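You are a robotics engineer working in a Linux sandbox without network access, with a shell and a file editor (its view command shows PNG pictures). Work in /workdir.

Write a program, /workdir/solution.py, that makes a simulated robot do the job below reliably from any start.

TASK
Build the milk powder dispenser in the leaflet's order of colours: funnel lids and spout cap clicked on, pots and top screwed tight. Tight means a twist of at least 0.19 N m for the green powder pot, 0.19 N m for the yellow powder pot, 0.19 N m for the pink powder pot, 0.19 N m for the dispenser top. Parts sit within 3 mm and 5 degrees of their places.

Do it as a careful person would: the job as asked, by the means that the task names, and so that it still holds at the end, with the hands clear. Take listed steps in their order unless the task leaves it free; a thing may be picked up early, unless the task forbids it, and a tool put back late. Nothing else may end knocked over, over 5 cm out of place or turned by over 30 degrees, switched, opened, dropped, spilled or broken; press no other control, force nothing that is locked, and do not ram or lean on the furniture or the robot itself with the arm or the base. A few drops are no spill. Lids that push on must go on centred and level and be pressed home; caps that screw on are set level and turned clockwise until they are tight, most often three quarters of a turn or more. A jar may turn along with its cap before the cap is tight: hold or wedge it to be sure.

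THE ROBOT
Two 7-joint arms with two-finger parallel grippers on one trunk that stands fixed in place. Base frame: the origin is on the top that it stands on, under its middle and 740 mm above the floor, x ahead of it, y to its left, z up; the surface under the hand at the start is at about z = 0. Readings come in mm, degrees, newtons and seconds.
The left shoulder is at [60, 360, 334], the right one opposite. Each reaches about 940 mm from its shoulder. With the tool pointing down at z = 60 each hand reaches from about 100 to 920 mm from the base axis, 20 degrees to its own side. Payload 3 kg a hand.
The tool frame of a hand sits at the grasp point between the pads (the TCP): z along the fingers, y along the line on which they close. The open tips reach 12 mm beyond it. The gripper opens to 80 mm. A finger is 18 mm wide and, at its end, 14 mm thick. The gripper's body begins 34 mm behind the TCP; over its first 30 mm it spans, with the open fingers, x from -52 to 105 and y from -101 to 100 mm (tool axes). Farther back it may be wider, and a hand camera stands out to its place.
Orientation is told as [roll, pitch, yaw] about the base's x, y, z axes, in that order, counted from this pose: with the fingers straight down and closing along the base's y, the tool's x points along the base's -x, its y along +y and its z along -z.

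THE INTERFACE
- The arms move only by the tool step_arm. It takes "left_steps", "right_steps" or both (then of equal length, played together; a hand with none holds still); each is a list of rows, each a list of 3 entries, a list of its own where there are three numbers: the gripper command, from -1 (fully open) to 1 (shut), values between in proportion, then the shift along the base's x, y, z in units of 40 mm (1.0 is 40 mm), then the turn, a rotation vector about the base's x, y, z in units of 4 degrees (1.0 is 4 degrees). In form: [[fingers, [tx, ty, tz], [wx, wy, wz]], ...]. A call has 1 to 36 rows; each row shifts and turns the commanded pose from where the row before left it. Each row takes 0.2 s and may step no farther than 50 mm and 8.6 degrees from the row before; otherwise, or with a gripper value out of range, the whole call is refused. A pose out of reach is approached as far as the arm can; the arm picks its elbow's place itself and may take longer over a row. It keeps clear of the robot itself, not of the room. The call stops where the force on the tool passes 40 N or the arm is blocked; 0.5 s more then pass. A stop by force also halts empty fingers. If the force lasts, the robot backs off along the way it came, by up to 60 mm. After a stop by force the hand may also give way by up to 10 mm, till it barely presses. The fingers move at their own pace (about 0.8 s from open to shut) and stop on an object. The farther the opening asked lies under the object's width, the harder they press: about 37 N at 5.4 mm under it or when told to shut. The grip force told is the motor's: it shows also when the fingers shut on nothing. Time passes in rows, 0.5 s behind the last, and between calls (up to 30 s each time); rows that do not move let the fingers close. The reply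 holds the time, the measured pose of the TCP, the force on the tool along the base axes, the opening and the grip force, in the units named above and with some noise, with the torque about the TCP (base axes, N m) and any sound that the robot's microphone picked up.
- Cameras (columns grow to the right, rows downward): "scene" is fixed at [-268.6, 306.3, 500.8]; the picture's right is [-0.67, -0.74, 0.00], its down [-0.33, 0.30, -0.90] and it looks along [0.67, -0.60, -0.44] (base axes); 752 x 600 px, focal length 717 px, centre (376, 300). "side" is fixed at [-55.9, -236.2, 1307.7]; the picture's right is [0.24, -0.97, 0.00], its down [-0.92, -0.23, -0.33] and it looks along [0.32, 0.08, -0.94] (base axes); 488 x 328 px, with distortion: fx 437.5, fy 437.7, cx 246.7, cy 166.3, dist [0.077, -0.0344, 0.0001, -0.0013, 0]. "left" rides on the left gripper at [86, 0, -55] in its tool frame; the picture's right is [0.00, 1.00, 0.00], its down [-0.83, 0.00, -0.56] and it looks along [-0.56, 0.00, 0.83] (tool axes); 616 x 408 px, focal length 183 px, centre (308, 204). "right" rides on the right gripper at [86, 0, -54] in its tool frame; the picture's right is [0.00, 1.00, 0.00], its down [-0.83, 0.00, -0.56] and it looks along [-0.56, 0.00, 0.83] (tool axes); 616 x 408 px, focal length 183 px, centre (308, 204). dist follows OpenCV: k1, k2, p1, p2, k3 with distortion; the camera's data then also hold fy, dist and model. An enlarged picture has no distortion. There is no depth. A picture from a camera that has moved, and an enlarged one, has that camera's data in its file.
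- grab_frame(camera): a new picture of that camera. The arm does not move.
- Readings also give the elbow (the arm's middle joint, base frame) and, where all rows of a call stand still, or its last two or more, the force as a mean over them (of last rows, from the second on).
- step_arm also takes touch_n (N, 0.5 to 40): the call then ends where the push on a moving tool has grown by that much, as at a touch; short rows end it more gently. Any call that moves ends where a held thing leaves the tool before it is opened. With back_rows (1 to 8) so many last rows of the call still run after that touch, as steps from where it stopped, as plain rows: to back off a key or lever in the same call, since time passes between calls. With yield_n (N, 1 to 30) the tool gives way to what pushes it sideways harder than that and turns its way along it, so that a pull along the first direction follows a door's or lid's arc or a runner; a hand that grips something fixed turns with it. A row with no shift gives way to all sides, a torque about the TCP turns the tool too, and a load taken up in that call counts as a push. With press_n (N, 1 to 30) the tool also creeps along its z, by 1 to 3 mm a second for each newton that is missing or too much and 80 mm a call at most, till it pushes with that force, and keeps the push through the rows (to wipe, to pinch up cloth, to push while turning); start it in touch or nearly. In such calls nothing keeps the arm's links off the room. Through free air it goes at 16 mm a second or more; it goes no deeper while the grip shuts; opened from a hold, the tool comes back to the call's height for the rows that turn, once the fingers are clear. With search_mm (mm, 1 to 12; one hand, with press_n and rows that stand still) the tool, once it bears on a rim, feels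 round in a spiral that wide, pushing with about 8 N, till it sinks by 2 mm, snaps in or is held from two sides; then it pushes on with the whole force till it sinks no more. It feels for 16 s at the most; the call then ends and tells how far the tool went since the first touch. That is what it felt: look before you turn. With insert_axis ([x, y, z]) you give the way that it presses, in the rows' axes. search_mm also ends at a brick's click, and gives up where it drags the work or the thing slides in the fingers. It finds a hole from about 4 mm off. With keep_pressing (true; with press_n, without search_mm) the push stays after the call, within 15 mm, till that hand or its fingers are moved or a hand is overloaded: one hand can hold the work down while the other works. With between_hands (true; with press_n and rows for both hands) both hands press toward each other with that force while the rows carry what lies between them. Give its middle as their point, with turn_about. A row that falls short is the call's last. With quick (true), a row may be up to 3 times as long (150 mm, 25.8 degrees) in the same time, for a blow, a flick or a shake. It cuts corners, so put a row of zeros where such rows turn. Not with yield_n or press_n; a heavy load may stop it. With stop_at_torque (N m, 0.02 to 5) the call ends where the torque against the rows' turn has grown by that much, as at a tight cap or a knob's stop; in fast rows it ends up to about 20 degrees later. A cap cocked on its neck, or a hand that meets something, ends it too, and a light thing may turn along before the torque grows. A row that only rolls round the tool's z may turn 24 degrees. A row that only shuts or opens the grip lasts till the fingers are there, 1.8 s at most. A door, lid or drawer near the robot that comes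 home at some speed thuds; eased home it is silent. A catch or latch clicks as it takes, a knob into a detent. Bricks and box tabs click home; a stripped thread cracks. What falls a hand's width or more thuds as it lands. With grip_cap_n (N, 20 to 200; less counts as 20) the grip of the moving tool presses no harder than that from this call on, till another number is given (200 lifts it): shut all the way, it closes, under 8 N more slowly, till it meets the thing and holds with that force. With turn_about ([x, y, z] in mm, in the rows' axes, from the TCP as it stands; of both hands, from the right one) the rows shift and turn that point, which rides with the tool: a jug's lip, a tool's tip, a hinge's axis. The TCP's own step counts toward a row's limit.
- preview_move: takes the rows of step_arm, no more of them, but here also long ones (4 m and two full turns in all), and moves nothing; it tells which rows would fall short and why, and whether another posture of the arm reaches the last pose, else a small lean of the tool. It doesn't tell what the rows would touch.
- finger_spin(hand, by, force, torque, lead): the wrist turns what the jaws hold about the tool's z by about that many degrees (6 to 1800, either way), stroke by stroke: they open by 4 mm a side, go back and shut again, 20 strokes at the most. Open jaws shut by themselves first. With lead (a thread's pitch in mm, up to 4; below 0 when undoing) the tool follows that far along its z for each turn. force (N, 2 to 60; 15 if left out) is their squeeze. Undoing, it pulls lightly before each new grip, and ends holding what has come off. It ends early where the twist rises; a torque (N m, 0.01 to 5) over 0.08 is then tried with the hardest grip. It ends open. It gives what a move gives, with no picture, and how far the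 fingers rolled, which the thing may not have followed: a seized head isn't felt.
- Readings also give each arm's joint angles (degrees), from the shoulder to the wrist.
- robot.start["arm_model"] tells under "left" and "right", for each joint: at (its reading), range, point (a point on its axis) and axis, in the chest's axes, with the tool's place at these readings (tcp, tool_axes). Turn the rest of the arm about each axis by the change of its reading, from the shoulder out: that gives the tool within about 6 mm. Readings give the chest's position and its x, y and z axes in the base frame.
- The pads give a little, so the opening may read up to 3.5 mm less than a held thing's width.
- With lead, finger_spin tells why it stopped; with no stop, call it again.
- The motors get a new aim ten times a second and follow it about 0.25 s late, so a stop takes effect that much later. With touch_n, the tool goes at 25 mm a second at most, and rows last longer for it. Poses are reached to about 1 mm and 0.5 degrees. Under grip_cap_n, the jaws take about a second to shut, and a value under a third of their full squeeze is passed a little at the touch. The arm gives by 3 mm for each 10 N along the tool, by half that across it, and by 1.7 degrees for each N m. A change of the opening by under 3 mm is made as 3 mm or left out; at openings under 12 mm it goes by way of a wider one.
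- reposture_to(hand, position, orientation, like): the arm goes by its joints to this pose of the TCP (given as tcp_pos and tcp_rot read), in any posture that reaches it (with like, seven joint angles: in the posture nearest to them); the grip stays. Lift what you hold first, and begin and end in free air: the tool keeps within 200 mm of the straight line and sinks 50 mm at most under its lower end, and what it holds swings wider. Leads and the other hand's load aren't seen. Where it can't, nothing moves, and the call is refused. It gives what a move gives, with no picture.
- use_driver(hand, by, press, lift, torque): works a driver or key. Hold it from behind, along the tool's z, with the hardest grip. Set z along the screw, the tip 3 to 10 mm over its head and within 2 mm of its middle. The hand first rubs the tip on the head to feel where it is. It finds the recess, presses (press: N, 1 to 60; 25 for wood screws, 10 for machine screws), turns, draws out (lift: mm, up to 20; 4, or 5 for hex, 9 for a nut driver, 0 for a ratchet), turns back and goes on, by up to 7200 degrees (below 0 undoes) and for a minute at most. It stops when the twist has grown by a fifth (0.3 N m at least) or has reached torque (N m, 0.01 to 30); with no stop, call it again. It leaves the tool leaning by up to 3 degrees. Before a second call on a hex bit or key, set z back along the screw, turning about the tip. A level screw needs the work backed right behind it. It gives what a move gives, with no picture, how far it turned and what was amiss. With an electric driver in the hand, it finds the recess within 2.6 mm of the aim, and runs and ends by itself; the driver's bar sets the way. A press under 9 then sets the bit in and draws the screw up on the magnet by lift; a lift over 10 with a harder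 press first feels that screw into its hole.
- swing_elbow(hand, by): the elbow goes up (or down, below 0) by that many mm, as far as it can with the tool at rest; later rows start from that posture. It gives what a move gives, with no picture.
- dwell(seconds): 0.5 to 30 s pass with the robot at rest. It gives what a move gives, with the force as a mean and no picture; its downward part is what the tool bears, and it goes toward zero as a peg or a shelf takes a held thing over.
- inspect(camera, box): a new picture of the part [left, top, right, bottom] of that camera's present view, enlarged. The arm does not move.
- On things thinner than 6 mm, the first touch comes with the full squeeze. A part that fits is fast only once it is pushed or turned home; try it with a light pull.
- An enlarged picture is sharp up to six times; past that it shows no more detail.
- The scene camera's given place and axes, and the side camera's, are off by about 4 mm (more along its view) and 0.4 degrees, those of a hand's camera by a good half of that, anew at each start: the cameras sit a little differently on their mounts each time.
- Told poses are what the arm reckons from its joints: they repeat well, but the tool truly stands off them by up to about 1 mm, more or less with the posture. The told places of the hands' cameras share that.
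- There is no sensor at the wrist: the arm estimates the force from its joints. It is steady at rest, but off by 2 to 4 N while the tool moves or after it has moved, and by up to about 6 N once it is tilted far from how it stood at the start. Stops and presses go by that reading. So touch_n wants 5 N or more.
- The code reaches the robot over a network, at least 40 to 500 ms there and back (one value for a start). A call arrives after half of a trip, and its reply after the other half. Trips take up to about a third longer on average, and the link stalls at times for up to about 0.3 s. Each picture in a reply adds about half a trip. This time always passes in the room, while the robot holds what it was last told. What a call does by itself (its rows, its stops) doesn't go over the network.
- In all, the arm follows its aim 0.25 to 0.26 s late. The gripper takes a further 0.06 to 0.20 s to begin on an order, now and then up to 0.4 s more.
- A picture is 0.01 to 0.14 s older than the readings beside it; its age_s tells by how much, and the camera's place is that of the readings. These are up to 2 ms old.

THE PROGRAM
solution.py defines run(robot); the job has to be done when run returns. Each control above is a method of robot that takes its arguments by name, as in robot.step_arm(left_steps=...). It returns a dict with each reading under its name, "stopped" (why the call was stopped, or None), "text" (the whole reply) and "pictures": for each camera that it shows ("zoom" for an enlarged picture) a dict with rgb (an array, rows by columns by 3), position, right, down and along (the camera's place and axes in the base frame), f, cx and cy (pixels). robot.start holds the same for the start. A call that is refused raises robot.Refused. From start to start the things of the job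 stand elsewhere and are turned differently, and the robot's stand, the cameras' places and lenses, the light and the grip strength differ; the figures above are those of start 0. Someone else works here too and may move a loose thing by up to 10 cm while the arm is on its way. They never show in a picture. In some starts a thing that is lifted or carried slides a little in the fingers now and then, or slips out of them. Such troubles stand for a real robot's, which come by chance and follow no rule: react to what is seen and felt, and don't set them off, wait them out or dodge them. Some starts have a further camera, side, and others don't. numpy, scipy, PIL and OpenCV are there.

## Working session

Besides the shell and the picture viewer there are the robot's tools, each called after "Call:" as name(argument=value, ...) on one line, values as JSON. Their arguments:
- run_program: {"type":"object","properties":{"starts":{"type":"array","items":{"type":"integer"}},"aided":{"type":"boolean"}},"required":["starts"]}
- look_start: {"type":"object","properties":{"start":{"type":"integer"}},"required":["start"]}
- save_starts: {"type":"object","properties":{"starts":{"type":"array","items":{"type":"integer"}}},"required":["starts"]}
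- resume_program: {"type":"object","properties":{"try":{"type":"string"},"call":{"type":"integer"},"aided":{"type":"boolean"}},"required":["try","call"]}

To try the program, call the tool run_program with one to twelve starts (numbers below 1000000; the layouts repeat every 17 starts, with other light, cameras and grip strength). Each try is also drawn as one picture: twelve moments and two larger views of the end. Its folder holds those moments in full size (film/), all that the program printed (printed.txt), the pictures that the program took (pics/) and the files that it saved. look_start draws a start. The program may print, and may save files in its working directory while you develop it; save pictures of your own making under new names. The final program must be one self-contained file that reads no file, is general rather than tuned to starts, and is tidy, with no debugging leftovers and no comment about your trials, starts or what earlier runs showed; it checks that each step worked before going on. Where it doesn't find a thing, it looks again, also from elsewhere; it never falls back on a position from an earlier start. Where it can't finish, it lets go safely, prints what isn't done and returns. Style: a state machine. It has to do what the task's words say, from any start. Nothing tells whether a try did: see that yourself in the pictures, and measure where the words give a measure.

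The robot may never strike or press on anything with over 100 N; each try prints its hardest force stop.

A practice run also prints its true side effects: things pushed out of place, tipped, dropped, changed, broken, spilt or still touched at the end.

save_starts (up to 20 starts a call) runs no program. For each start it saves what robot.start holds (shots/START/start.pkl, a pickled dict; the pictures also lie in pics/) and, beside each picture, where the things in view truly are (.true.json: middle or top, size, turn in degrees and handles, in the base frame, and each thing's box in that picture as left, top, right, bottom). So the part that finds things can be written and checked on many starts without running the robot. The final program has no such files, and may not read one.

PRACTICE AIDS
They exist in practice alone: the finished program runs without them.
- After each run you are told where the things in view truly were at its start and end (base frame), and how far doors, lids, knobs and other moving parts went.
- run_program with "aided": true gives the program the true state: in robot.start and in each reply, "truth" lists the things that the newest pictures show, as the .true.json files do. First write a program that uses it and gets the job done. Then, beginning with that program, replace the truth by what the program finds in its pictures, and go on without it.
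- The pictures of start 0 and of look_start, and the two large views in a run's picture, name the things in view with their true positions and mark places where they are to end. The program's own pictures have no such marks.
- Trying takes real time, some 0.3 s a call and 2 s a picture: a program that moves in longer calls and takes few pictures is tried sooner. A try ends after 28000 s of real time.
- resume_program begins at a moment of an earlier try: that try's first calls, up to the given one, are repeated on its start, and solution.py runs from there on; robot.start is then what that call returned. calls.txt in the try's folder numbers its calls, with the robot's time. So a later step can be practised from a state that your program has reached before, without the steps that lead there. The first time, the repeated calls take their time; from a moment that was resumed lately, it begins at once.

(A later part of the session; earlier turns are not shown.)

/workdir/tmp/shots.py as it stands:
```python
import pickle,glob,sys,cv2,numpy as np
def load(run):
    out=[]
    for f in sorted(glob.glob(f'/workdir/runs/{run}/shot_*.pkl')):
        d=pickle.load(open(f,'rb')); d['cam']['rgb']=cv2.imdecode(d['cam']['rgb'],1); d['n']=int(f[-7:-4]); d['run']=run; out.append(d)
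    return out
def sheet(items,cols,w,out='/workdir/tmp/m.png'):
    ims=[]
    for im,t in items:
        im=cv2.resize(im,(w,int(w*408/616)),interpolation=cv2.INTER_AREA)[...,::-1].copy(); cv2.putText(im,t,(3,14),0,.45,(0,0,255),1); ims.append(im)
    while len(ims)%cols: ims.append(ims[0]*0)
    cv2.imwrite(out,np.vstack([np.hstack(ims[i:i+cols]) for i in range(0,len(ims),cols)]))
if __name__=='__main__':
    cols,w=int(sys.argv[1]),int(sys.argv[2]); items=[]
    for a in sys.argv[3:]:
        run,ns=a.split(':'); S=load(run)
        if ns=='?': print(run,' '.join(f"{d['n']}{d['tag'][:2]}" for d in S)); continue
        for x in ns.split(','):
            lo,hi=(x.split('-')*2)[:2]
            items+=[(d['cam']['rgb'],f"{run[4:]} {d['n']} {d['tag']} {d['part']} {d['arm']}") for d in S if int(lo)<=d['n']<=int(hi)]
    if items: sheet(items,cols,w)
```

```bash
cd /workdir && sed -n '1715,2317p' solution.py
```

```text
            ("left", (280, 200), 180), ("right", (280, -150), 180), ("right", (350, -400), -90), ("left", (300, 150), 90),
            ("left", (400, -100), -60), ("right", (300, -50), 45))


class Job:
    """The state machine. Each state does one thing, checks it and names the next state."""

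    def __init__(self, robot):
        self.rig = Rig(robot)
        self.table = Table()
        self.plan = Planner(self.rig, self.table)
        self.eyes = Eyes(self.rig, self.table)
        self.steps = list(self.table.parts)
        self.uncalibrated = list(self.rig.arms)
        self.arm = self.rig.arms[0]
        self.way = self.cargo = self.spot = self.site = None
        self.shunned = []
        self.gone = []
        self.retreat = []
        self.thread_left = 0.0
        self.offered = False
        self.rounds, self.troubles, self.misses = Counter(), Counter(), Counter()

    @property
    def done(self):
        """How many steps are done."""
        return next((i for i, step in enumerate(self.steps) if not step.fast), len(self.steps))

    @property
    def part(self):
        """The part that is being worked on."""
        return self.table.whole(self.steps[self.done])

    def run(self):
        state, endings = self.take_stand, iter((self.give_up, self.give_up, self.abandon))
        while state:
            try:
                state = state()
            except Exception as trouble:
                print(f"{state.__name__}: {trouble}")
                self.troubles[self.done] += 1
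                state = self.recover if self.troubles[self.done] <= TRIES else next(endings, None)
        undone = [step.name for step in self.steps if not step.fast]
        undone += [f"{part.name} has fallen" for part in self.table.stack if part.xy is None or part.tipped][-1:]
        print("Not done: " + ", ".join(undone) if undone else "The dispenser is built.")

    # -- shared moves

    def make_way(self, arm, needed):
        """Takes an arm out of a space that is given as balls."""
        if gap_between(arm.all_balls(), needed) < 70:
            scene = self.plan.scene(arm, floor=TRAVEL_FLOOR)
            any(self.rig.travel(scene, away) for away in self.plan.ways_out(arm, needed))

    def worn(self, way):
        """Grows by one for every three times that this step was begun in much the same posture."""
        return sum(step == self.done and past.arm is way.arm and np.abs(past.path[0] - way.path[0]).max() < 25
                   for step, past in self.gone) // 3

    def go(self, ways):
        """Has the other arm make way, then travels to the start of the first way that there is a route to."""
        ways = sorted(ways, key=self.worn)
        for way in ways[:1] + ways[1:40:8]:
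            arm, other = way.arm, self.rig.other(way.arm)
            postures = np.array([*np.linspace(arm.joints, way.path[0], 5)[1:], *way.path[::3]])
            self.make_way(other, np.concatenate(arm.all_balls(postures)))
            if gap_between(arm.all_balls(way.path), other.all_balls()).min() < 10:
                continue
            if self.rig.travel(self.plan.scene(arm, floor=TRAVEL_FLOOR), way.path[0]):
                self.way = way
                self.gone.append((self.done, way))
                return arm
        raise Trouble("there is no free way for the arm")

    def go_empty(self, ways, part):
        """Opens the fingers for this part first."""
        ways = sorted(ways, key=self.worn)
        opening = part.gripped_like(ways[0].axes).opening
        ways = [way for way in ways if part.by_ends(way.axes) == part.by_ends(ways[0].axes)]
        for arm in self.rig.arms:
            if any(way.arm is arm for way in ways[:40]) and abs(arm.opening - opening) > 1:
                self.rig.grip(arm, opening)
        self.arm = self.go(ways)

    def reach_down(self, part, pos, axes):
        """Brings the open fingers round a part, by touch for the last stretch."""
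        arm = self.arm
        self.rig.move(arm, pos + back_off(axes) * (part.posts()[-1][3] + 20 - pos[2]) / HOVER, axes)
        if self.rig.move(arm, pos, axes, pace=5.0, touch_n=9.0, may_stop=True):
            raise Trouble(f"the fingers met something over the {part.name}")
        self.rig.settle(arm, pos, axes, within=0.7)

    def shut(self, arm, kind):
        """Shuts the fingers on a part of that kind."""
        self.rig.grip(arm, 0.0, grip_cap_n=kind.squeeze)
        if abs(arm.width - kind.grip_width) > 5:
            raise Trouble(f"the {arm.name} fingers shut to {arm.width} mm, not {kind.grip_width}")

    def attach(self, part, foot, up, like):
        """Notes that the working hand holds a part that lies so."""
        arm = self.arm
        self.table.grip = Grip(part, (foot - arm.pos) @ arm.axes, up @ arm.axes, like)
        arm.load = self.table.grip.balls()

    def take(self, part):
        """Grips a part; the fingers square up one that lies askew between them."""
        axes, up = self.arm.axes, part.up
        if part.tipped:
            up = unit(axes @ (up @ axes * ([0, 1, 0] if part.by_ends(axes) else [1, 0, 1])))
        self.shut(self.arm, part.gripped_like(axes))
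        self.attach(part, part.middle - up * part.kind.height / 2, up, part.gripped_like(axes))

    def check_grip(self, fresh=False):
        arm, grip = self.arm, self.table.grip
        if abs(arm.width - grip.like.grip_width) > 5 or not (grip.part.tipped or self.eyes.in_hand(arm, fresh)):
            grip.doubts += 1
            raise Trouble(f"the {grip.part.name} is not in the fingers as it was")

    def held_foot(self):
        return self.arm.pos + self.arm.axes @ self.table.grip.foot

    def let_go(self):
        grip = self.table.grip
        self.table.place(grip.part, self.held_foot())
        self.arm.load, self.table.grip = NO_LOAD, None
        self.rig.grip(self.arm, grip.like.opening)

    def ease(self):
        """Takes the push off, so that the hand stays put when it opens."""
        self.rig.step(self.arm, rows=5, press_n=2.0)

    def lower(self, depth):
        """Gently down, until it touches. Tells whether it did."""
        return self.rig.step(self.arm, -depth * UP, pace=1.0, touch_n=6.0, may_stop=True)

    def set_down(self):
        """Lowers what is held until it stands on the table, and lets go."""
        part = self.table.held
        height = lambda: self.held_foot()[2] - part.foot
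        if height() > 12:
            self.rig.step(self.arm, (10 - height()) * UP, pace=5.0, touch_n=9.0, may_stop=True)
        if not self.lower(max(height(), 0.0) + 6) and part.foot > 0:
            self.lower(part.foot)
        complete = height() > -15
        self.let_go()
        if not complete:
            self.table.lose(part)
            raise Trouble("the stack has come apart")

    def release_hold(self):
        """The holder opens and goes back the way it came."""
        holder = self.rig.other(self.arm)
        self.rig.grip(holder, 80.0)
        while self.retreat:
            joints = self.retreat.pop()
            try:
                self.rig.move(holder, *holder.tool(joints), pace=12.0)
            except Trouble:
                self.rig.reposture(holder, holder.joints, joints)

    def fittings(self, arm):
        seat = self.table.seat_of(self.part)
        return self.plan.fittings(arm, self.part, seat.xy, seat.foot + self.part.kind.lands)

    def cost(self, way):
        """Ranks the ways of both arms to handle the next part. A flipped wrist would tilt it on its way."""
        flipped = abs(way.path[0, 4]) > 110
        return 0.5 * self.plan.cramp(way.arm, self.part, self.site) + 6 * flipped - way.score

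    def shifts(self, part, takers, needed=-np.inf):
        """Ways with more than the needed score to fetch a part for a better spot, which is noted."""
        for ways in self.plan.any_grasps(part)[:4]:
            if ways[0].score > needed:
                self.spot = self.plan.better_spot(ways[0].arm, part, lean_of(ways[0].axes), takers, self.cargo)
                if self.spot is not None:
                    return ways
        return []

    def shun(self, xy, radius=70.0):
        """Has the stack's place chosen anew, and not here."""
        self.shunned, self.site = [*self.shunned[-2:], (xy, radius)], None

    # -- states that look

    def take_stand(self):
        for arm in self.rig.arms:
            self.rig.step(arm, max(LEAFLET_TOP[1] + 100 - arm.pos[2], 0.0) * UP, pace=35.0)
        for arm, (_, xy, _) in zip(self.rig.arms, LOOKOUTS):
            self.rig.move(arm, at(xy, LOOKOUT_HEIGHT), tool_axes(0.0), pace=35.0)
        return self.read_leaflet

    def read_leaflet(self):
        for turn in (0.0, 40.0, -80.0):
            for arm in self.rig.arms if turn else ():
                self.rig.step(arm, turn=turn * UP, spin=20.0)
            order = self.eyes.read_leaflet()
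            if order:
                self.steps[:8] = [self.table.part(kind, colour) for colour in order for kind in (POT, LID)]
                self.table.stack, self.steps[0].fast = self.steps[:1], True
                return self.decide
        raise Trouble("the leaflet cannot be read")

    def search(self):
        for looks, (name, xy, yaw) in enumerate(LOOKOUTS):
            ways = self.plan.lookouts(self.rig.arms[name == "left"], xy, yaw)
            if ways:
                self.eyes.scan(self.go(ways))
            for part in self.table.lost():
                if looks > 1 and self.table.covered(part):
                    self.table.place(part, part.last_xy)
            if not self.table.lost():
                return self.decide
        for part in self.table.lost():
            self.table.lose(part)
        raise Trouble("not found: " + ", ".join(part.name for part in self.table.lost()))

    def calibrate(self):
        """Looks at one part from three sides, to learn where the hand's camera truly sits."""
        arm = self.uncalibrated[0]
        marks = [part for part in self.table.parts if part.kind in (POT, LID) and not part.fallen]
        marks.sort(key=lambda part: abs(norm(part.xy - arm.shoulder[:2]) - 480))
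        for needed, part in product((8, -np.inf), np.roll(marks, -(self.troubles[self.done] % 3))):
            ways = self.plan.rolls(arm, part)
            if ways and ways[0].score > needed:
                self.go(ways)
                self.eyes.scan(arm)
                break
        else:
            raise Trouble(f"there is no room to turn the {arm.name} hand over a part")
        if part.xy is None or norm(part.xy - arm.pos[:2]) > 25:
            return self.decide
        sightings = []
        for turn in (0.0, -90.0, -90.0):
            if turn:
                self.rig.step(arm, turn=turn * UP, spin=20.0)
            sightings.append((self.eyes.measure(arm, part, depth=10.0), arm.axes))
        if any(foot is None for foot, _ in sightings) or not self.eyes.calibrate(arm, sightings):
            raise Trouble(f"the looks at the {part.name} disagree")
        self.uncalibrated.remove(arm)
        return self.decide

    def decide(self):
        table = self.table
        self.rounds[self.done] += 1
        if self.rounds[self.done] > 8 * TRIES:
            print("decide: the work does not get on")
            return self.give_up
        if table.leaflet is None:
            return self.take_stand
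        if table.lost():
            return self.search
        if self.uncalibrated:
            return self.calibrate
        if table.held and (table.held.tipped or table.grip.doubts > 1):
            return self.turn_over if table.held.inverted and not self.offered else self.stand_up
        if table.held:
            return self.carry if self.spot is None else self.put_down
        if any(part.tipped for part in table.parts):
            return self.approach_tipped
        table.resolve()
        if self.rig.heard("pop"):
            return self.pull_test
        if self.done == len(self.steps) and self.site is not None:
            return self.finish
        if self.site is None or norm(table.stack[0].xy - self.site) > 25:
            return self.choose_site
        return self.regrip if self.part in table.stack else self.approach

    def pull_test(self):
        """A lid has popped off. The stack is carried well aside, so that what is loose stays behind."""
        self.rig.forget("pop")
        if len(self.table.stack) > 1:
            self.shun(self.table.stack[0].xy, 140.0)
        return self.decide

    # -- states that fetch

    def choose_site(self):
        """Picks where the stack shall stand, and goes to fetch it if that is elsewhere."""
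        top, plan = self.table.stack[-1], self.plan
        self.site = self.spot = plan.site([self.table.whole(step) for step in self.steps], self.shunned)
        if norm(self.site - top.xy) < 25:
            return self.decide
        options = [plan.grasps(arm, top, lean=lean) for lean in (0.0, *LEANS) for arm in self.rig.arms
                   if plan.grasps(arm, top, self.site, lean)]
        ways = max(filter(None, options), default=[], key=lambda ways: ways[0].score - 0.6 * abs(lean_of(ways[0].axes)))
        if not ways:
            self.shun(self.site)
            raise Trouble(f"no hand can take the {top.name} to the chosen place")
        self.cargo = top
        self.go_empty(ways, top)
        return self.grasp

    def approach(self):
        """Goes over the next part. One that no hand can take straight to the stack is first set elsewhere."""
        part = self.part
        self.cargo, self.spot = part, None
        takers = {arm: min(way.score, 6.0) for arm in self.rig.arms for way in self.fittings(arm)[:1]}
        if not takers:
            self.shun(self.table.stack[0].xy)
            raise Trouble(f"no hand can fit the {part.name} where the stack stands")
        ways = [way for arm in takers for way in self.plan.grasps(arm, part)]
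        ways.sort(key=lambda way: self.cost(way) - takers[way.arm])
        if not ways or ways[0].score < EASY_GRASP:
            ways = self.shifts(part, takers, ways[0].score + 6 if ways else -np.inf) or ways
        if not ways:
            return self.make_room
        self.go_empty(ways, part)
        return self.grasp

    def make_room(self):
        """Goes to set aside the nearest thing that keeps the hands from the wanted part."""
        for part in self.plan.obstacles(self.cargo):
            ways = self.shifts(part, self.rig.arms)
            if ways:
                self.cargo = part
                self.shun(part.xy)
                self.go_empty(ways, part)
                return self.grasp
        self.shun(self.table.stack[0].xy)
        self.table.lose(self.cargo)
        raise Trouble(f"no hand can take the {self.cargo.name} where it is")

    def grasp(self):
        arm, part, axes = self.arm, self.cargo, self.way.axes
        planned, up, tipped = part.xy, part.up, part.tipped
        self.eyes.scan(arm)
        missed = [each for each in self.table.lost() if each.last_xy is None or norm(each.last_xy - planned) < 300]
        if missed or norm(part.xy - planned) > 12:
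            return self.decide
        if not self.eyes.locate(arm, part):
            self.table.place(part, None)
            raise Trouble(f"the {part.name} is not where it was")
        if part.up @ up < 0.95 or part.tipped != tipped:
            raise Trouble(f"the {part.name} lies otherwise than it seemed")
        pos = part.grip_point(axes)
        if self.plan.scene(arm, self.table.pile(part)).hand_gap(pos, axes) < -2:
            raise Trouble(f"there is less room round the {part.name} than it seemed")
        self.reach_down(part, pos, axes)
        self.take(part)
        self.table.vacated.append(part.xy)
        self.check_grip(fresh=True)
        self.rig.step(arm, back_off(axes), pace=12.0)
        return self.decide

    def put_down(self):
        arm, part = self.arm, self.table.held
        ways = self.plan.grasps(arm, part, self.spot, nearest_lean(self.table.grip.lean))
        if not ways:
            self.spot = self.plan.spare_spot(arm)
            return self.put_down
        self.go(ways)
        self.check_grip()
        axes = self.way.axes
        self.rig.move(arm, at(self.spot, part.foot + 11) - axes @ self.table.grip.foot, axes, pace=12.0)
        self.set_down()
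        self.rig.step(arm, back_off(arm.axes))
        return self.decide

    def carry(self):
        """Takes the part next to the stack; if it cannot be fitted there, back to the table."""
        ways = self.fittings(self.arm)
        if not ways:
            self.spot = self.plan.spare_spot(self.arm)
            return self.put_down
        self.go(ways)
        return self.set_on

    # -- states that right a part that has tipped over

    def approach_tipped(self):
        self.offered = False
        for self.cargo in sorted((part for part in self.table.parts if part.tipped), key=lambda part: -part.rise):
            ways = [way for arm in self.rig.arms for way in self.plan.pickups(arm, self.cargo)]
            if ways:
                self.go_empty(sorted(ways, key=lambda way: -way.score), self.cargo)
                return self.grasp
        return self.make_room

    def stand_up(self):
        """Sets a part down by touch. With a leaning hand, one that lay on its side comes onto its foot."""
        arm, part = self.arm, self.table.held
        self.go(self.plan.uprightings(arm))
        pos, axes = arm.tool(self.way.path[-1])
        if not self.rig.move(arm, pos + back_off(axes) / 6, axes, pace=5.0, touch_n=9.0, may_stop=True):
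            if not self.rig.move(arm, pos, axes, pace=2.0, touch_n=6.0, may_stop=True):
                self.lower(4.0)
        self.let_go()
        self.table.lose(part)
        self.rig.step(arm, back_off(axes), pace=8.0)
        return self.decide

    def turn_over(self):
        """Passes an upside-down part to the other hand, which takes it by its top."""
        giver, taker, part, rig = self.arm, self.rig.other(self.arm), self.table.held, self.rig
        self.offered = True
        rig.grip(taker, part.kind.opening)
        self.go(self.plan.handovers(giver))
        self.check_grip()
        scene = self.plan.scene(taker, floor=TRAVEL_FLOOR)
        way = next((way for way in self.plan.takings(giver, giver.joints)[:12:4] if rig.travel(scene, way.path[0])), None)
        if way is None:
            raise Trouble(f"the other hand cannot reach the {part.name}")
        self.retreat.append(taker.joints)
        rig.move(taker, *taker.tool(way.path[-1]), pace=5.0, touch_n=12.0)
        self.shut(taker, part.kind)
        foot, up = self.held_foot(), giver.axes @ self.table.grip.up
        self.retreat.clear()
        self.let_go()
        self.arm, part.up, part.rise = taker, UP, 0.0
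        self.attach(part, foot, up, part.kind)
        rig.step(giver, -STANDOFF * giver.axes[:, 2], pace=12.0)
        self.spot = self.plan.spare_spot(taker)
        return self.put_down

    # -- states that fit

    def set_on(self):
        """Sets the part on the stack. After a miss it aims a little to one side."""
        arm, part = self.arm, self.part
        seat = self.table.seat_of(part)
        planned = seat.xy
        self.check_grip()
        if not self.eyes.locate(arm, seat) or norm(seat.xy - planned) > 12:
            self.table.place(seat, None)
            self.eyes.scan(arm)
            raise Trouble("the stack is not where it was")
        lands = seat.foot + part.kind.lands
        aside = 1.5 * (self.misses[part] > 1) * rot_z(137.0 * self.misses[part])[:, 0]
        pos, axes = self.table.grip.tool_pose(at(seat.xy, lands) + aside, self.way.axes)
        self.rig.move(arm, pos + (self.table.stack[-1].top + 8 - lands) * UP, axes, pace=12.0)
        self.rig.settle(arm, pos + 9 * UP, axes)
        self.rig.forget("snap", "click")
        self.lower(14.0)
        above = self.held_foot()[2] - lands
        if above > 3.0:
            self.misses[part] += 1
            raise Trouble(f"the {part.name} sits {above:.1f} mm too high")
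        if not part.kind.screws:
            return self.click
        self.table.mount(part)
        self.thread_left = part.kind.lands - part.kind.seats
        return self.screw

    def click(self):
        arm, part = self.arm, self.part
        for force in (14.0, 30.0, 30.0):
            if not self.rig.heard("snap", "click"):
                self.rig.step(arm, rows=8, press_n=force, may_stop=True)
        self.ease()
        if not self.rig.heard("snap", "click"):
            self.misses[part] += 1
            raise Trouble(f"the {part.name} did not click")
        self.table.mount(part)
        self.steps[self.done].fast = True
        self.let_go()
        self.table.resolve()
        return self.withdraw

    def screw(self):
        """Clockwise strokes under a push run the thread down; once it is home, the stack turns along."""
        arm, part = self.arm, self.part
        for _ in range(6):
            if not self.table.held:
                self.rig.step(arm, turn=STROKE * UP, spin=20.0)
                self.take(part)
            height, push = arm.pos[2], 12.0 if self.thread_left > 2 else 24.0 - 4 * min(self.misses[part], 2)
            if push > 12:
                self.rig.step(arm, rows=4, press_n=12.0)
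            if self.rig.step(arm, turn=-STROKE * UP, press_n=push, may_stop=True):
                self.misses[part] += 1
                raise Trouble(f"a stroke on the {part.name} was stopped")
            self.ease()
            sunk = height - arm.pos[2]
            self.thread_left -= max(sunk, 0.0)
            self.let_go()
            if self.rig.heard("pop"):
                raise Trouble("a lid has popped off")
            slid = part.foot + part.kind.grip_height + max(self.thread_left, 0.0) - arm.pos[2]
            if slid > 0.7:
                self.rig.step(arm, slid * UP)
            if self.thread_left < (3.5 if sunk < 0.6 else 2.0 if sunk < 1.5 else -0.5):
                return self.tighten
        raise Trouble(f"the {part.name} does not run down its thread")

    def bring_holder(self):
        """Rolls the turning hand aside and brings the other one near. Gives the lift of the stack and its way."""
        arm, holder, rolled = self.arm, self.rig.other(self.arm), 0.0
        if holder.opening < 80:
            self.rig.grip(holder, 80.0)
        for roll, lift, way in islice(self.plan.holds(arm, arm.joints, self.part), 5):
            if roll != rolled:
                self.rig.step(arm, turn=(roll - rolled) * UP, spin=20.0)
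                rolled = roll
            if self.rig.travel(self.plan.scene(holder, floor=TRAVEL_FLOOR), way.path[0]):
                return lift, way
        self.misses[self.part] += 1
        raise Trouble("the other hand cannot reach the lid")

    def tighten(self):
        """The other hand holds the lid below and feels the twist; a low stack is lifted for it."""
        arm, holder, part, rig = self.arm, self.rig.other(self.arm), self.part, self.rig
        lift, way = self.bring_holder()
        self.take(part)
        if lift:
            self.check_grip(fresh=True)
            rig.step(arm, lift * UP, pace=10.0)
            self.check_grip()
        pos = self.held_foot() - HOLD_BELOW * UP
        for back in (STANDOFF, 0.0):
            self.retreat.append(holder.joints)
            rig.move(holder, pos - back * way.axes[:, 2], way.axes, pace=10.0)
        rig.settle(holder, pos, way.axes, within=0.7)
        self.shut(holder, POT)
        self.shut(arm, part.kind)
        rest, twist = holder.moment[2], 0.0
        for _ in range(int(TWIST_ROOM / 2)):
            rig.step(arm, turn=-2 * UP)
            twist = rest - holder.moment[2]
            if twist >= TWIST_AIMED:
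                part.fast = True
                break
        self.release_hold()
        if lift:
            self.set_down()
        else:
            self.let_go()
        if not part.fast:
            raise Trouble(f"the {part.name} took a twist of only {twist:.2f} N m")
        return self.withdraw

    def regrip(self):
        """Goes back to a part that is on its thread but not yet tight, in a way that lets the other hand hold."""
        part = self.part
        ways = sorted((way for arm in self.rig.arms for way in self.fittings(arm)[:60:10]), key=self.cost)
        ways = list(islice((way for way in ways if any(self.plan.holds(way.arm, way.path[-1], part))), 2))
        if not ways or self.misses[part] >= 3:
            self.misses[part] = 0
            self.shun(part.xy)
            raise Trouble("both hands cannot work on the stack where it stands")
        self.go_empty(ways, part)
        if not self.eyes.locate(self.arm, part):
            self.table.place(part, None)
            raise Trouble("the stack is not where it was")
        self.reach_down(part, at(part.xy, part.foot + part.kind.grip_height), self.way.axes)
        self.take(part)
        self.check_grip()
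        self.thread_left = self.held_foot()[2] - part.foot
        return self.screw

    def withdraw(self):
        top = self.table.stack[-1]
        self.rig.step(self.arm, HOVER * UP)
        if not self.eyes.locate(self.arm, top):
            self.table.lose(top)
            raise Trouble("the stack does not stand as it should")
        return self.decide

    # -- states that end or mend

    def come_clear(self):
        """Brings both hands back to free air. A loose part stays in the hand if it is still there."""
        arm, table = self.arm, self.table
        if self.retreat:
            self.release_hold()
        if table.held and (arm.opening > 0 or arm.width < table.grip.like.grip_width - 9):
            table.lose(table.held)
            arm.load, table.grip = NO_LOAD, None
        if table.held in table.stack and not table.held.tipped:
            self.set_down()
        if not table.held and arm.opening < 40:
            self.rig.grip(arm, 80.0)
        low = table.leaflet and self.plan.scene(arm, floor=TRAVEL_FLOOR).hand_gap(arm.pos, arm.axes) < 0
        if low and arm.axes[2, 2] < -0.4 and self.rig.step(arm, back_off(arm.axes), pace=12.0, may_stop=True):
            self.rig.step(arm, HOVER * UP, pace=12.0)

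    def recover(self):
        self.come_clear()
        return self.decide

    def finish(self):
        """Takes both hands well away from the stack."""
        for top, arm in product(self.table.stack[-1:], self.rig.arms):
            if top.xy is not None:
                self.make_way(arm, balls((at(top.xy, 0), at(top.xy, top.top), 80.0)))

    def give_up(self):
        self.come_clear()
        if self.table.held:
            self.stand_up()
        return self.finish

    def abandon(self):
        """Sets what is held down right where it is."""
        if self.table.held:
            self.rig.step(self.arm, (16 - self.arm.pos[2]) * UP, pace=5.0, touch_n=7.0, may_stop=True)
            self.let_go()
            self.rig.step(self.arm, -HOVER * self.arm.axes[:, 2], pace=12.0)
        return self.finish


def run(robot):
    Job(robot).run()
```

```bash
cd /workdir && sed -n '455,700p' runs/053_start134/calls.txt | awk '{printf "%s:%s:%s  ", $1,$2,$4; if (NR%6==0) print ""}'; echo; tail -25 runs/053_start134/calls.txt; ls runs/053_start134/pics | wc -l; ls runs/053_start134/pics | grep png | sed -n '100,190p' | tr '\n' ' '; cat tmp/pm.py
```

```text
455:752.7:reposture_to  456:754.3:reposture_to  457:755.9:reposture_to  458:757.4:reposture_to  459:757.5:grab_frame  460:757.8:inspect  
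461:762.1:inspect  462:770.4:reposture_to  463:772.5:reposture_to  464:773.7:reposture_to  465:773.7:grab_frame  466:773.9:inspect  
467:775.3:inspect  468:776.4:step_arm  469:777.9:step_arm  470:779.6:step_arm  471:779.7:inspect  472:781.4:step_arm  
473:783.2:reposture_to  474:784.3:reposture_to  475:785.5:reposture_to  476:786.7:reposture_to  477:788.7:step_arm  478:789.7:reposture_to  
479:789.7:inspect  480:790.0:inspect  481:791.8:step_arm  482:792.8:step_arm  483:793.6:step_arm  484:794.4:step_arm  
485:796.8:step_arm  486:798.6:step_arm  487:800.1:step_arm  488:800.2:inspect  489:800.4:inspect  490:800.8:grab_frame  
491:801.0:grab_frame  492:801.1:inspect  493:801.4:inspect  494:804.5:step_arm  495:805.4:reposture_to  496:805.5:grab_frame  
497:805.7:inspect  498:805.9:inspect  499:808.7:step_arm  500:811.5:step_arm  501:812.6:reposture_to  502:813.9:reposture_to  
503:814.0:grab_frame  504:814.1:inspect  505:814.4:inspect  506:818.2:reposture_to  507:818.3:grab_frame  508:820.2:reposture_to  
509:820.2:grab_frame  510:820.4:inspect  511:820.7:inspect  512:822.6:reposture_to  513:822.6:grab_frame  514:828.7:reposture_to  
515:828.8:grab_frame  516:831.9:step_arm  517:837.2:reposture_to  518:837.3:grab_frame  519:837.5:inspect  520:837.7:inspect  
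521:840.6:step_arm  522:843.2:step_arm  523:844.0:reposture_to  524:844.1:grab_frame  525:844.3:inspect  526:844.6:inspect  
527:849.3:step_arm  528:850.6:reposture_to  529:852.3:reposture_to  530:854.0:reposture_to  531:854.2:grab_frame  532:856.3:reposture_to  
533:856.4:grab_frame  534:859.8:step_arm  535:861.0:reposture_to  536:861.1:grab_frame  537:861.3:inspect  538:874.9:inspect  
539:889.8:inspect  540:908.6:step_arm  541:911.4:reposture_to  542:911.4:grab_frame  543:911.7:inspect  544:931.2:inspect  
545:945.3:inspect  546:965.4:reposture_to  547:965.5:grab_frame  548:967.1:reposture_to  549:968.4:reposture_to  550:968.5:grab_frame  
551:968.8:inspect  552:985.7:inspect  553:1003.7:inspect  554:1024.1:reposture_to  555:1024.2:grab_frame  556:1030.3:reposture_to  
557:1030.4:grab_frame  558:1033.5:step_arm  559:1038.8:reposture_to  560:1038.9:grab_frame  561:1039.1:inspect  562:1053.9:inspect  
563:1069.3:inspect  564:1086.9:step_arm  565:1089.5:step_arm  566:1090.4:reposture_to  567:1090.5:grab_frame  568:1090.7:inspect  
569:1104.0:inspect  570:1119.2:inspect  571:1139.3:step_arm  572:1140.6:reposture_to  573:1142.3:reposture_to  574:1144.0:reposture_to  
575:1144.1:grab_frame  576:1145.8:reposture_to  577:1145.9:grab_frame  578:1149.3:step_arm  579:1150.6:reposture_to  580:1150.6:grab_frame  
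581:1150.8:inspect  582:1166.0:inspect  583:1183.3:inspect  584:1203.0:step_arm  585:1205.6:reposture_to  586:1205.7:grab_frame  
587:1206.0:inspect  588:1225.8:inspect  589:1240.2:inspect  590:1259.7:reposture_to  591:1259.8:grab_frame  592:1261.3:reposture_to  
593:1263.0:reposture_to  594:1263.1:grab_frame  595:1263.3:inspect  596:1280.0:inspect  597:1299.8:inspect  598:1321.9:reposture_to  
599:1322.0:grab_frame  600:1328.1:reposture_to  601:1328.2:grab_frame  602:1331.3:step_arm  603:1336.6:reposture_to  604:1336.7:grab_frame  
605:1336.9:inspect  606:1352.8:inspect  607:1367.4:inspect  608:1383.6:step_arm  609:1386.2:step_arm  610:1387.1:reposture_to  
611:1387.2:grab_frame  612:1387.3:inspect  613:1402.7:inspect  614:1423.9:inspect  615:1445.4:step_arm  616:1446.8:reposture_to  
617:1448.5:reposture_to  618:1450.2:reposture_to  619:1450.3:grab_frame  620:1452.3:reposture_to  621:1452.4:grab_frame  622:1455.8:step_arm  
623:1456.6:reposture_to  624:1456.7:grab_frame  625:1456.9:inspect  626:1471.3:inspect  627:1487.2:inspect  628:1508.9:step_arm  
629:1511.5:step_arm  630:1512.6:reposture_to  631:1513.9:reposture_to  632:1514.0:grab_frame  633:1514.2:inspect  634:1530.1:inspect  
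635:1546.6:inspect  636:1566.2:reposture_to  637:1566.2:grab_frame  638:1567.9:reposture_to  639:1569.4:reposture_to  640:1569.5:grab_frame  
641:1569.7:inspect  642:1584.5:inspect  643:1603.9:inspect  644:1623.2:reposture_to  645:1623.3:grab_frame  646:1623.5:inspect  
647:1639.2:reposture_to  648:1639.3:grab_frame  649:1643.3:reposture_to  650:1647.2:reposture_to  651:1647.2:grab_frame  652:1647.4:inspect  
653:1662.6:inspect  654:1678.4:inspect  655:1696.8:step_arm  656:1697.9:reposture_to  657:1700.5:step_arm  658:1701.5:reposture_to  
659:1701.6:grab_frame  660:1701.8:inspect  661:1715.3:inspect  662:1733.8:inspect  663:1754.7:reposture_to  664:1756.0:reposture_to  
665:1757.3:reposture_to  666:1758.7:reposture_to  667:1760.7:reposture_to  668:1762.7:reposture_to  669:1762.8:grab_frame  670:1764.9:reposture_to  
671:1765.0:grab_frame  672:1768.5:step_arm  673:1769.8:reposture_to  674:1769.9:grab_frame  675:1770.0:inspect  676:1783.3:inspect  
677:1800.0:inspect  678:1821.1:step_arm  679:1823.8:step_arm  680:1825.0:reposture_to  681:1826.3:reposture_to  682:1826.4:grab_frame  
683:1826.6:inspect  684:1842.9:inspect  685:1860.4:inspect  686:1877.5:reposture_to  687:1877.5:grab_frame  688:1879.7:step_arm  
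689:1880.8:reposture_to  690:1882.0:reposture_to  691:1882.1:grab_frame  692:1882.3:inspect  693:1897.2:inspect  694:1917.3:inspect  
695:1928.6:reposture_to  696:1928.7:grab_frame  697:1934.8:reposture_to  698:1934.8:grab_frame  699:1938.7:reposture_to  700:1942.6:reposture_to  

1166 4363.7 s reposture_to
1167 4365.0 s reposture_to
1168 4366.2 s reposture_to
1169 4367.4 s reposture_to
1170 4367.5 s grab_frame
1171 4367.7 s inspect
1172 4381.4 s inspect
1173 4400.7 s inspect
1174 4419.7 s step_arm
1175 4421.0 s reposture_to
1176 4422.2 s reposture_to
1177 4424.1 s reposture_to
1178 4426.0 s reposture_to
1179 4427.7 s reposture_to
1180 4429.5 s reposture_to
1181 4429.6 s grab_frame
1182 4433.4 s step_arm
1183 4434.2 s reposture_to
1184 4437.6 s step_arm
1185 4438.6 s reposture_to
1186 4439.9 s step_arm
1187 4440.8 s reposture_to
1188 4443.8 s step_arm
1189 4444.8 s step_arm
1190 4447.0 s step_arm
894
1107_zoom.png 1115_right.png 1117_right.png 1126_left.png 1127_zoom.png 1128_zoom.png 1129_zoom.png 1131_left.png 1132_zoom.png 1133_zoom.png 1134_zoom.png 1136_right.png 1138_left.png 1139_zoom.png 1140_zoom.png 1142_zoom.png 1144_right.png 1145_zoom.png 1147_right.png 1149_left.png 1150_zoom.png 1151_zoom.png 1152_zoom.png 1156_left.png 1157_zoom.png 1158_zoom.png 1159_zoom.png 115_left.png 1167_right.png 1169_right.png 116_zoom.png 1173_left.png 1174_zoom.png 1175_zoom.png 1176_zoom.png 1179_left.png 1180_zoom.png 1181_zoom.png 1182_zoom.png 1184_right.png 1187_left.png 1188_zoom.png 1189_zoom.png 1190_zoom.png 1192_right.png 1194_right.png 1197_left.png 1198_zoom.png 1199_zoom.png 1200_zoom.png 1206_left.png 1207_zoom.png 1208_zoom.png 1210_zoom.png 1216_right.png 1218_right.png 121_zoom.png 1221_left.png 1222_zoom.png 1223_zoom.png 1224_zoom.png 1226_left.png 1227_zoom.png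 1228_zoom.png 1229_zoom.png 1231_right.png 1234_left.png 1235_zoom.png 1236_zoom.png 1237_zoom.png 1239_right.png 1245_right.png 1249_left.png 1250_zoom.png 1251_zoom.png 1252_zoom.png 1260_left.png 1261_zoom.png 1262_zoom.png 1263_zoom.png 1271_right.png 128_zoom.png 129_zoom.png 160_zoom.png 162_zoom.png 181_zoom.png 189_left.png 190_zoom.png 195_zoom.png 205_zoom.png 206_zoom.png import sys,glob,cv2,os
sys.path.insert(0,'/workdir/tmp')
from shots import sheet
cols,w=int(sys.argv[1]),int(sys.argv[2]); items=[]
for a in sys.argv[3:]:
    run,ns=a.split(':')
    for x in ns.split(','):
        lo,hi=(x.split('-')*2)[:2]
        for f in sorted(glob.glob(f'/workdir/runs/{run}/pics/*.png'),key=lambda f:int(os.path.basename(f).split('_')[0])):
            n=int(os.path.basename(f).split('_')[0])
            if int(lo)<=n<=int(hi): items.append((cv2.imread(f)[...,::-1],os.path.basename(f)[:-4]))
sheet(items,cols,w)
```

```bash
cd /workdir && ls runs/053_start134/pics | grep png | sort -n | awk -F_ '$1>440 && $1<560' | tr '\n' ' '; echo; sed -n '1683,1712p' solution.py; sed -n '726,850p' solution.py; sed -n '262,318p' solution.py
```

```text
447_zoom.png 452_zoom.png 453_zoom.png 464_zoom.png 469_left.png 470_zoom.png 471_zoom.png 475_zoom.png 481_zoom.png 482_zoom.png 491_zoom.png 498_left.png 499_zoom.png 503_zoom.png 508_right.png 509_zoom.png 510_zoom.png 511_zoom.png 512_zoom.png 517_left.png 518_zoom.png 519_zoom.png 524_left.png 525_zoom.png 526_zoom.png 530_zoom.png 538_zoom.png 539_zoom.png 547_zoom.png 548_zoom.png 549_left.png 550_right.png 551_zoom.png 552_zoom.png 556_left.png 557_zoom.png 558_zoom.png 
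        self.mount[arm] = self.mount[arm] + solution[2:]
        return True

    def in_hand(self, arm, fresh=False):
        """Notes how the held part sits now. As much as a fresh grip seems to be off by may be the camera's error."""
        grip = self.table.grip
        kind = grip.part.kind
        foot, up = arm.pos + arm.axes @ grip.foot, arm.axes @ grip.up
        axes = np.c_[np.cross(arm.axes[:, 1], up), arm.axes[:, 1], up]
        view = self.view(arm, foot + up * kind.height / 2, kind.size + 22, loaded=False)
        fit = fit_outline(view, [(kind.profile, 0.0)], foot, axes, (7, 1.3, 9, 12), trust=0.02)
        shift = (fit.foot - foot + (fit.up - up) * kind.height / 2) @ axes
        change = np.r_[shift, np.degrees(np.arcsin(fit.up @ axes[:, 0]))]
        if fit.quality < GOOD_FIT:
            return False
        if fresh:
            self.bias = np.clip(change, -IN_HAND_ERROR, IN_HAND_ERROR)
        change = change - np.clip(change, np.minimum(self.bias, 0), np.maximum(self.bias, 0))
        if np.any(np.abs(change) > IN_HAND_NOISE):
            tipped = axes @ rot_y(change[3] if abs(change[3]) > IN_HAND_NOISE[3] else 0.0)[:, 2]
            foot = foot + axes @ (change[:3] * [1, 0, 1]) + (up - tipped) * kind.height / 2
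            grip.foot, grip.up = (foot - arm.pos) @ arm.axes, tipped @ arm.axes
            arm.load = grip.balls()
        return True


# ----------------------------------------------------------------------- job

TWIST_AIMED = 0.42
EASY_GRASP = 2.0
class Rig:
    """The robot's controls, with the readings of both arms kept up to date."""

    def __init__(self, robot):
        self.robot = robot
        self.arms = [Arm(name, robot.start) for name in ("right", "left")]
        self.sounds = []

    def other(self, arm):
        return self.arms[arm is self.arms[0]]

    def call(self, control, **arguments):
        try:
            reply = getattr(self.robot, control)(**arguments)
        except self.robot.Refused as refusal:
            raise Refusal(f"{control} was refused: {refusal}") from refusal
        if "left_tcp_pos" in reply:
            for arm in self.arms:
                arm.read(reply)
        self.sounds += [line for line in reply["text"].split("\n") if line.startswith("heard")]
        return reply

    def heard(self, *words):
        return any(word in sound for sound in self.sounds for word in words)

    def forget(self, *words):
        self.sounds = [sound for sound in self.sounds if not any(word in sound for word in words)]

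    def step(self, arm, shift=(0, 0, 0), turn=(0, 0, 0), pace=20.0, spin=8.0, rows=1, may_stop=False, **options):
        """Shifts and turns the tool evenly. Tells whether the move was stopped early."""
        count = int(np.ceil(max(norm(shift) / pace, norm(turn) / spin, rows)))
        row = [float(1 - arm.opening / 40), (np.array(shift) / count / 40).tolist(), (np.array(turn) / count / 4).tolist()]
        for done in range(0, count, 36):
            reply = self.call("step_arm", **{f"{arm.name}_steps": [row] * min(36, count - done)}, **options)
            if reply["stopped"] and not may_stop:
                raise Trouble(f"the {arm.name} hand was stopped: {reply['stopped']}")
            if "out of reach" in reply["text"]:
                raise Trouble(f"the {arm.name} hand fell short")
            if reply["stopped"]:
                return True
        return False

    def move(self, arm, pos, axes=None, **options):
        """Straight move to a pose."""
        turn = np.zeros(3) if axes is None else vec_of(axes @ arm.axes.T)
        return self.step(arm, pos - arm.pos, turn, **options)

    def settle(self, arm, pos, axes, within=0.5):
        """Straight move, repeated until the measured pose agrees."""
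        for _ in range(3):
            if norm(pos - arm.pos) <= within and norm(vec_of(axes @ arm.axes.T)) <= within:
                break
            self.move(arm, pos, axes, pace=12.0)

    def grip(self, arm, opening, **options):
        arm.opening = opening
        self.step(arm, **options)

    def travel(self, scene, goal):
        """Goes along a free route to a posture. Tells whether there was one that the robot accepts."""
        arm = scene.arm
        for _ in range(2):
            route = Route(scene, arm.joints, goal).find()
            if route is None:
                return False
            for end in route:
                if len(arm.load):
                    self.glide(scene, end)
                if not self.reposture(arm, arm.joints, end):
                    break
            else:
                return True
        return False

    def glide(self, scene, end):
        """Carries a load slowly toward a posture, in straight moves, as far as those are free and lead there."""
        arm = scene.arm
        needed = min(scene.gap([arm.joints, end]).min() - 2, 8)
        for aim in np.linspace(arm.joints, end, int(np.abs(end - arm.joints).max() / 90) + 2)[1:]:
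            pos, axes = arm.tool(aim)
            path = arm.follow(arm.joints, pos - arm.pos, vec_of(axes @ arm.axes.T))
            onward = np.linspace(path[-1], aim, 5)
            if (scene.path_gap(np.vstack([path, onward])) < needed or np.abs(path[-1] - aim).max() > 40
                    or arm.agility(path).min() < 15):
                return
            self.move(arm, pos, axes, pace=24.0)

    def reposture(self, arm, start, end):
        """One line in joint space, in pieces that keep the tool's track straight and a load slow. False if refused."""
        span = np.abs(end - start)
        if span.max() < 0.5:
            return True
        track = arm.tool(np.linspace(start, end, 9))[0]
        if norm(track - np.linspace(track[0], track[-1], 9)).max() < 40 and span[:6].max() < (22 if len(arm.load) else 70):
            pos, axes = arm.tool(end)
            try:
                reply = self.call("reposture_to", hand=arm.name, position=pos.tolist(),
                                  orientation=angles_of(axes @ TOOL_DOWN).tolist(), like=end.tolist())
            except Refusal:
                if span[:6].max() < 6:
                    return False
            else:
                if reply["stopped"] or norm(arm.pos - pos) > 8:
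                    raise Trouble(f"the {arm.name} arm did not arrive: {reply['stopped']}")
                return True
        middle = (start + end) / 2
        return self.reposture(arm, start, middle) and self.reposture(arm, middle, end)


# ------------------------------------------------------------------ planning

HOVER = 60.0
TRAVEL_FLOOR = 54.0
LOOKOUT_HEIGHT = 480.0
PEEK = np.array([-52.0, 0.0, 38.0])
STROKE = 185.0
TWIST_ROOM = 36.0
STANDOFF = 65.0
HOLD_BELOW = 11.0
SHOULDER_ROOM, PART_ROOM, ELBOW_ROOM = 175.0, 125.0, 150.0
YAWS = np.arange(-180.0, 180.0, 15.0)
LEANS = (15.0, -15.0, 30.0, -30.0, -45.0, -60.0)


@dataclass
# --------------------------------------------------------------------- parts

@dataclass(frozen=True)
class Kind:
    """A round part. Heights count from its foot; lands and seats from the foot of the part it goes on.

    Tipped over, it is gripped at its band. The profile lists radius, height and whether that corner shows as a line."""
    name: str
    radius: float
    height: float
    grip_height: float
    grip_width: float
    opening: float
    lands: float
    seats: float
    band: float
    screws: bool
    profile: tuple

    @property
    def size(self):
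        return max(self.radius, self.height / 2)

    @property
    def squeeze(self):
        """The most that the fingers may press; a lid goes oval in a hard grip."""
        return 24.0 if self.name == LID.name else 200.0

    @property
    def rights_itself(self):
        """The tilt from which it falls back onto its foot."""
        return min(32.0, 0.67 * np.degrees(np.arctan2(self.radius, self.height / 2)))

    def grip_level(self, lean):
        """A leaning hand grips higher, as the corners of its pads hang lower."""
        return self.grip_height + (4 if self.name == LID.name else 10) * abs(np.sin(np.radians(lean)))

    def depth(self, up):
        """How far it reaches below its middle when its axis points that way."""
        radius, height, _ = np.array(self.profile).T
        return (radius * norm(up[..., None, :2]) + (self.height / 2 - height) * up[..., 2:]).max(-1)


POT = Kind("powder pot", 29.0, 52.0, 36.0, 57.0, 80.0, 13.4, 8.0, 22.0, True,
           ((0, 0, 0), (26.5, 0, 1), (29, 0, 1), (29.1, 16.4, 1), (28.7, 46.3, 1), (25.6, 46.3, 1), (24.7, 52, 1),
            (0, 52, 0)))
LID = Kind("funnel lid", 29.0, 24.0, 30.5, 18.5, 44.0, 47.0, 46.0, 3.5, False,
           ((0, 0, 0), (26.5, 0, 1), (29, 0, 1), (29, 7, 1), (25.7, 8.5, 0), (25.5, 13.5, 0), (24.2, 15.1, 1),
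            (9.8, 17.2, 1), (9.8, 23, 0), (7.9, 24, 1), (0, 24, 0)))
CAP = Kind("spout cap", 13.5, 12.0, 14.5, 26.0, 50.0, 20.0, 17.5, 6.0, False,
           ((0, 0, 0), (11, 0, 1), (13.85, 0, 1), (13.55, 10.8, 0), (12.5, 12, 1), (0, 12, 0)))
TOP = Kind("dispenser top", 29.0, 28.0, 24.0, 57.0, 80.0, 13.4, 8.0, 9.0, True,
           ((0, 0, 0), (26.5, 0, 1), (29, 0, 1), (29.1, 20, 1), (27.7, 23, 0), (25, 26.6, 0), (21.8, 27.6, 0),
            (15, 28, 0), (0, 28, 0)))
HUES = {"blue": -119.0, "green": 135.0, "yellow": 80.0, "pink": 15.0}
```

```bash
cd /workdir && python3 tmp/pm.py 5 300 053_start134:503-566
```

```text
(no output)
```

View /workdir/tmp/m.png

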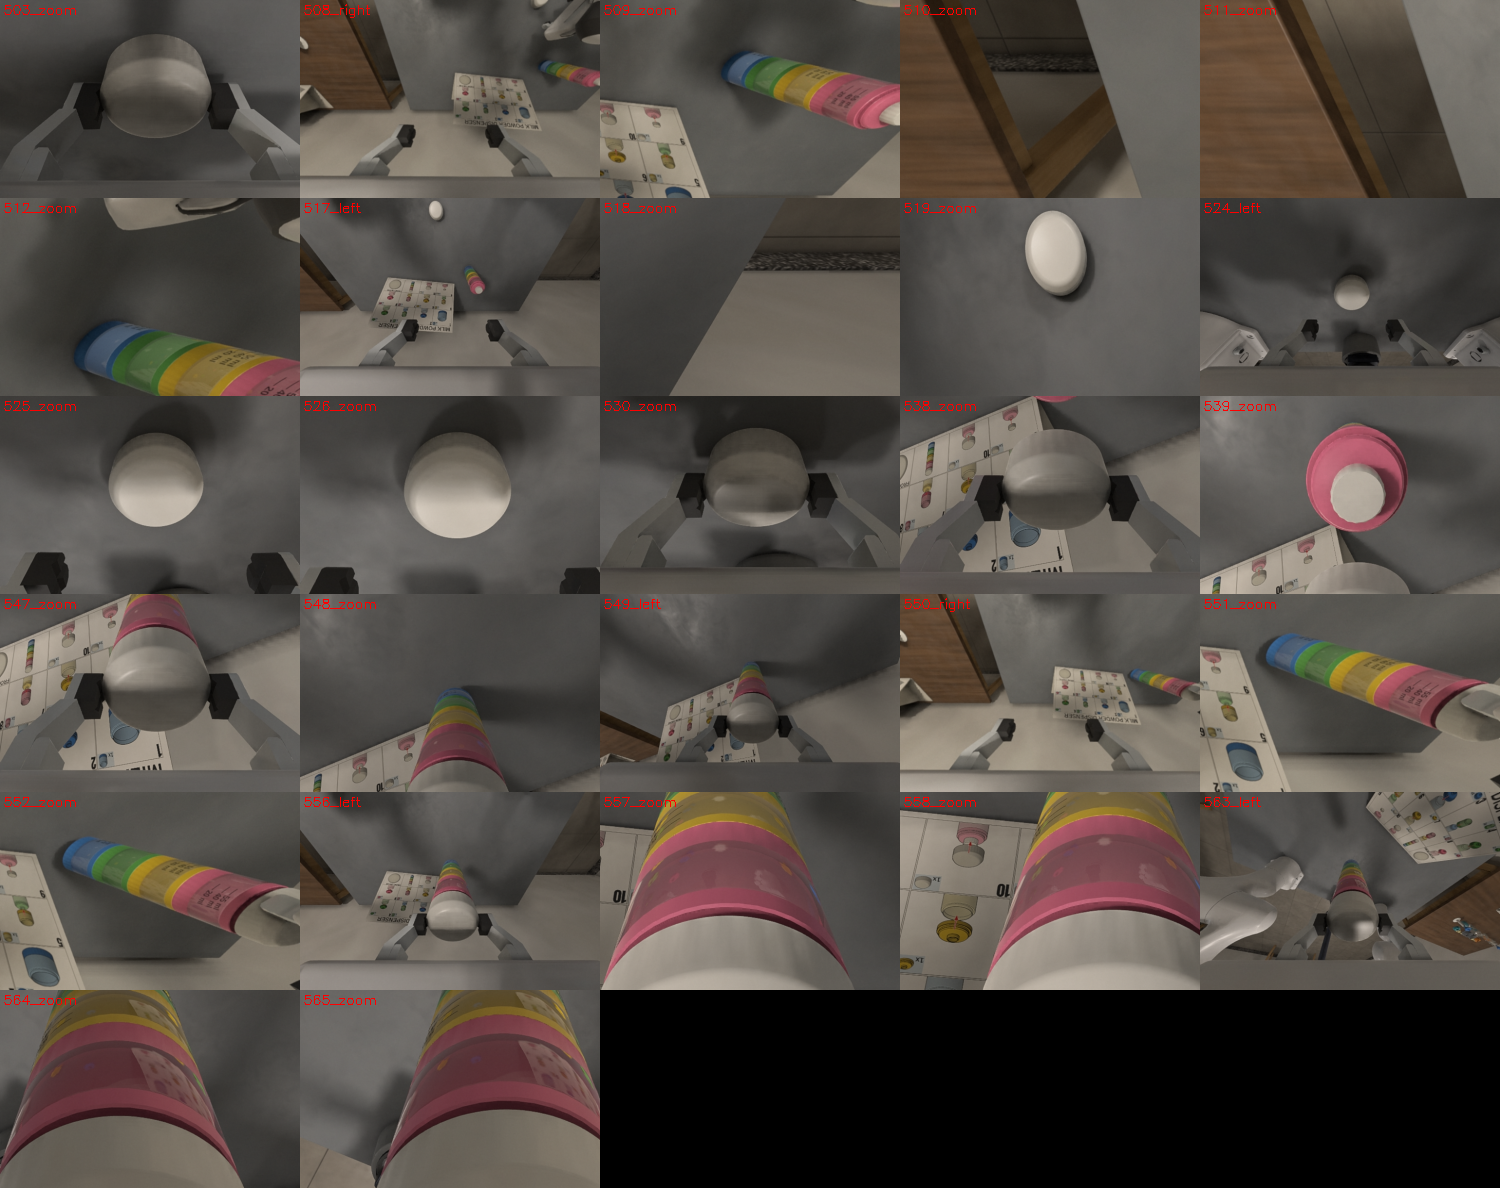

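```bash
cd /workdir && for d in runs/053_*; do echo "$d $(stat -c %y $d/printed.txt | cut -c12-19) first pic $(stat -c %y $(ls -tr $d/pics/* | head -1) | cut -c12-19) last pic $(stat -c %y $(ls -tr $d/pics/* | tail -1) | cut -c12-19) calls $(wc -l < $d/calls.txt) $(tail -1 $d/calls.txt)"; done; echo; grep -A2 "too high" runs/0[345]*/printed.txt | grep -v "^--" | cut -c1-170 | tail -70; nproc; uptime
```

```text
runs/053_start127 15:35:36 first pic 00:00:00 last pic 00:00:00 calls 490 490 773.8 s reposture_to
runs/053_start128 15:38:15 first pic 00:00:00 last pic 00:00:00 calls 519 519 876.8 s reposture_to
runs/053_start129 15:35:41 first pic 00:00:00 last pic 00:00:00 calls 486 486 796.6 s reposture_to
runs/053_start130 15:47:39 first pic 00:00:00 last pic 00:00:00 calls 715 715 1158.0 s reposture_to
runs/053_start131 15:36:55 first pic 00:00:00 last pic 00:00:00 calls 516 516 808.6 s reposture_to
runs/053_start132 15:44:26 first pic 00:00:00 last pic 00:00:00 calls 634 634 1117.0 s reposture_to
runs/053_start133 15:42:42 first pic 00:00:00 last pic 00:00:00 calls 560 560 1022.0 s reposture_to
runs/053_start134 19:11:31 first pic 00:00:00 last pic 00:00:00 calls 1190 1190 4447.0 s step_arm
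runs/053_start135 15:34:56 first pic 00:00:00 last pic 00:00:00 calls 493 493 769.0 s reposture_to
runs/053_start136 15:34:40 first pic 00:00:00 last pic 00:00:00 calls 465 465 784.7 s reposture_to
runs/053_start137 15:41:06 first pic 00:00:00 last pic 00:00:00 calls 602 602 951.2 s reposture_to
runs/053_start138 15:36:34 first pic 00:00:00 last pic 00:00:00 calls 500 500 775.7 s reposture_to

runs/034_start67/printed.txt:set_on: the spout cap sits 8.9 mm too high
runs/034_start67/printed.txt-The dispenser is built.
runs/035_start108/printed.txt:set_on: the yellow funnel lid sits 3.1 mm too high
runs/035_start108/printed.txt-The dispenser is built.
runs/053_start134/printed.txt:set_on: the dispenser top sits 3.0 mm too high
runs/053_start134/printed.txt-set_on: the stack is not where it was
runs/053_start134/printed.txt-search: not found: pile up to the spout cap
2
 19:17:28 up 21:35,  0 users,  load average: 0.00, 0.06, 0.16
```

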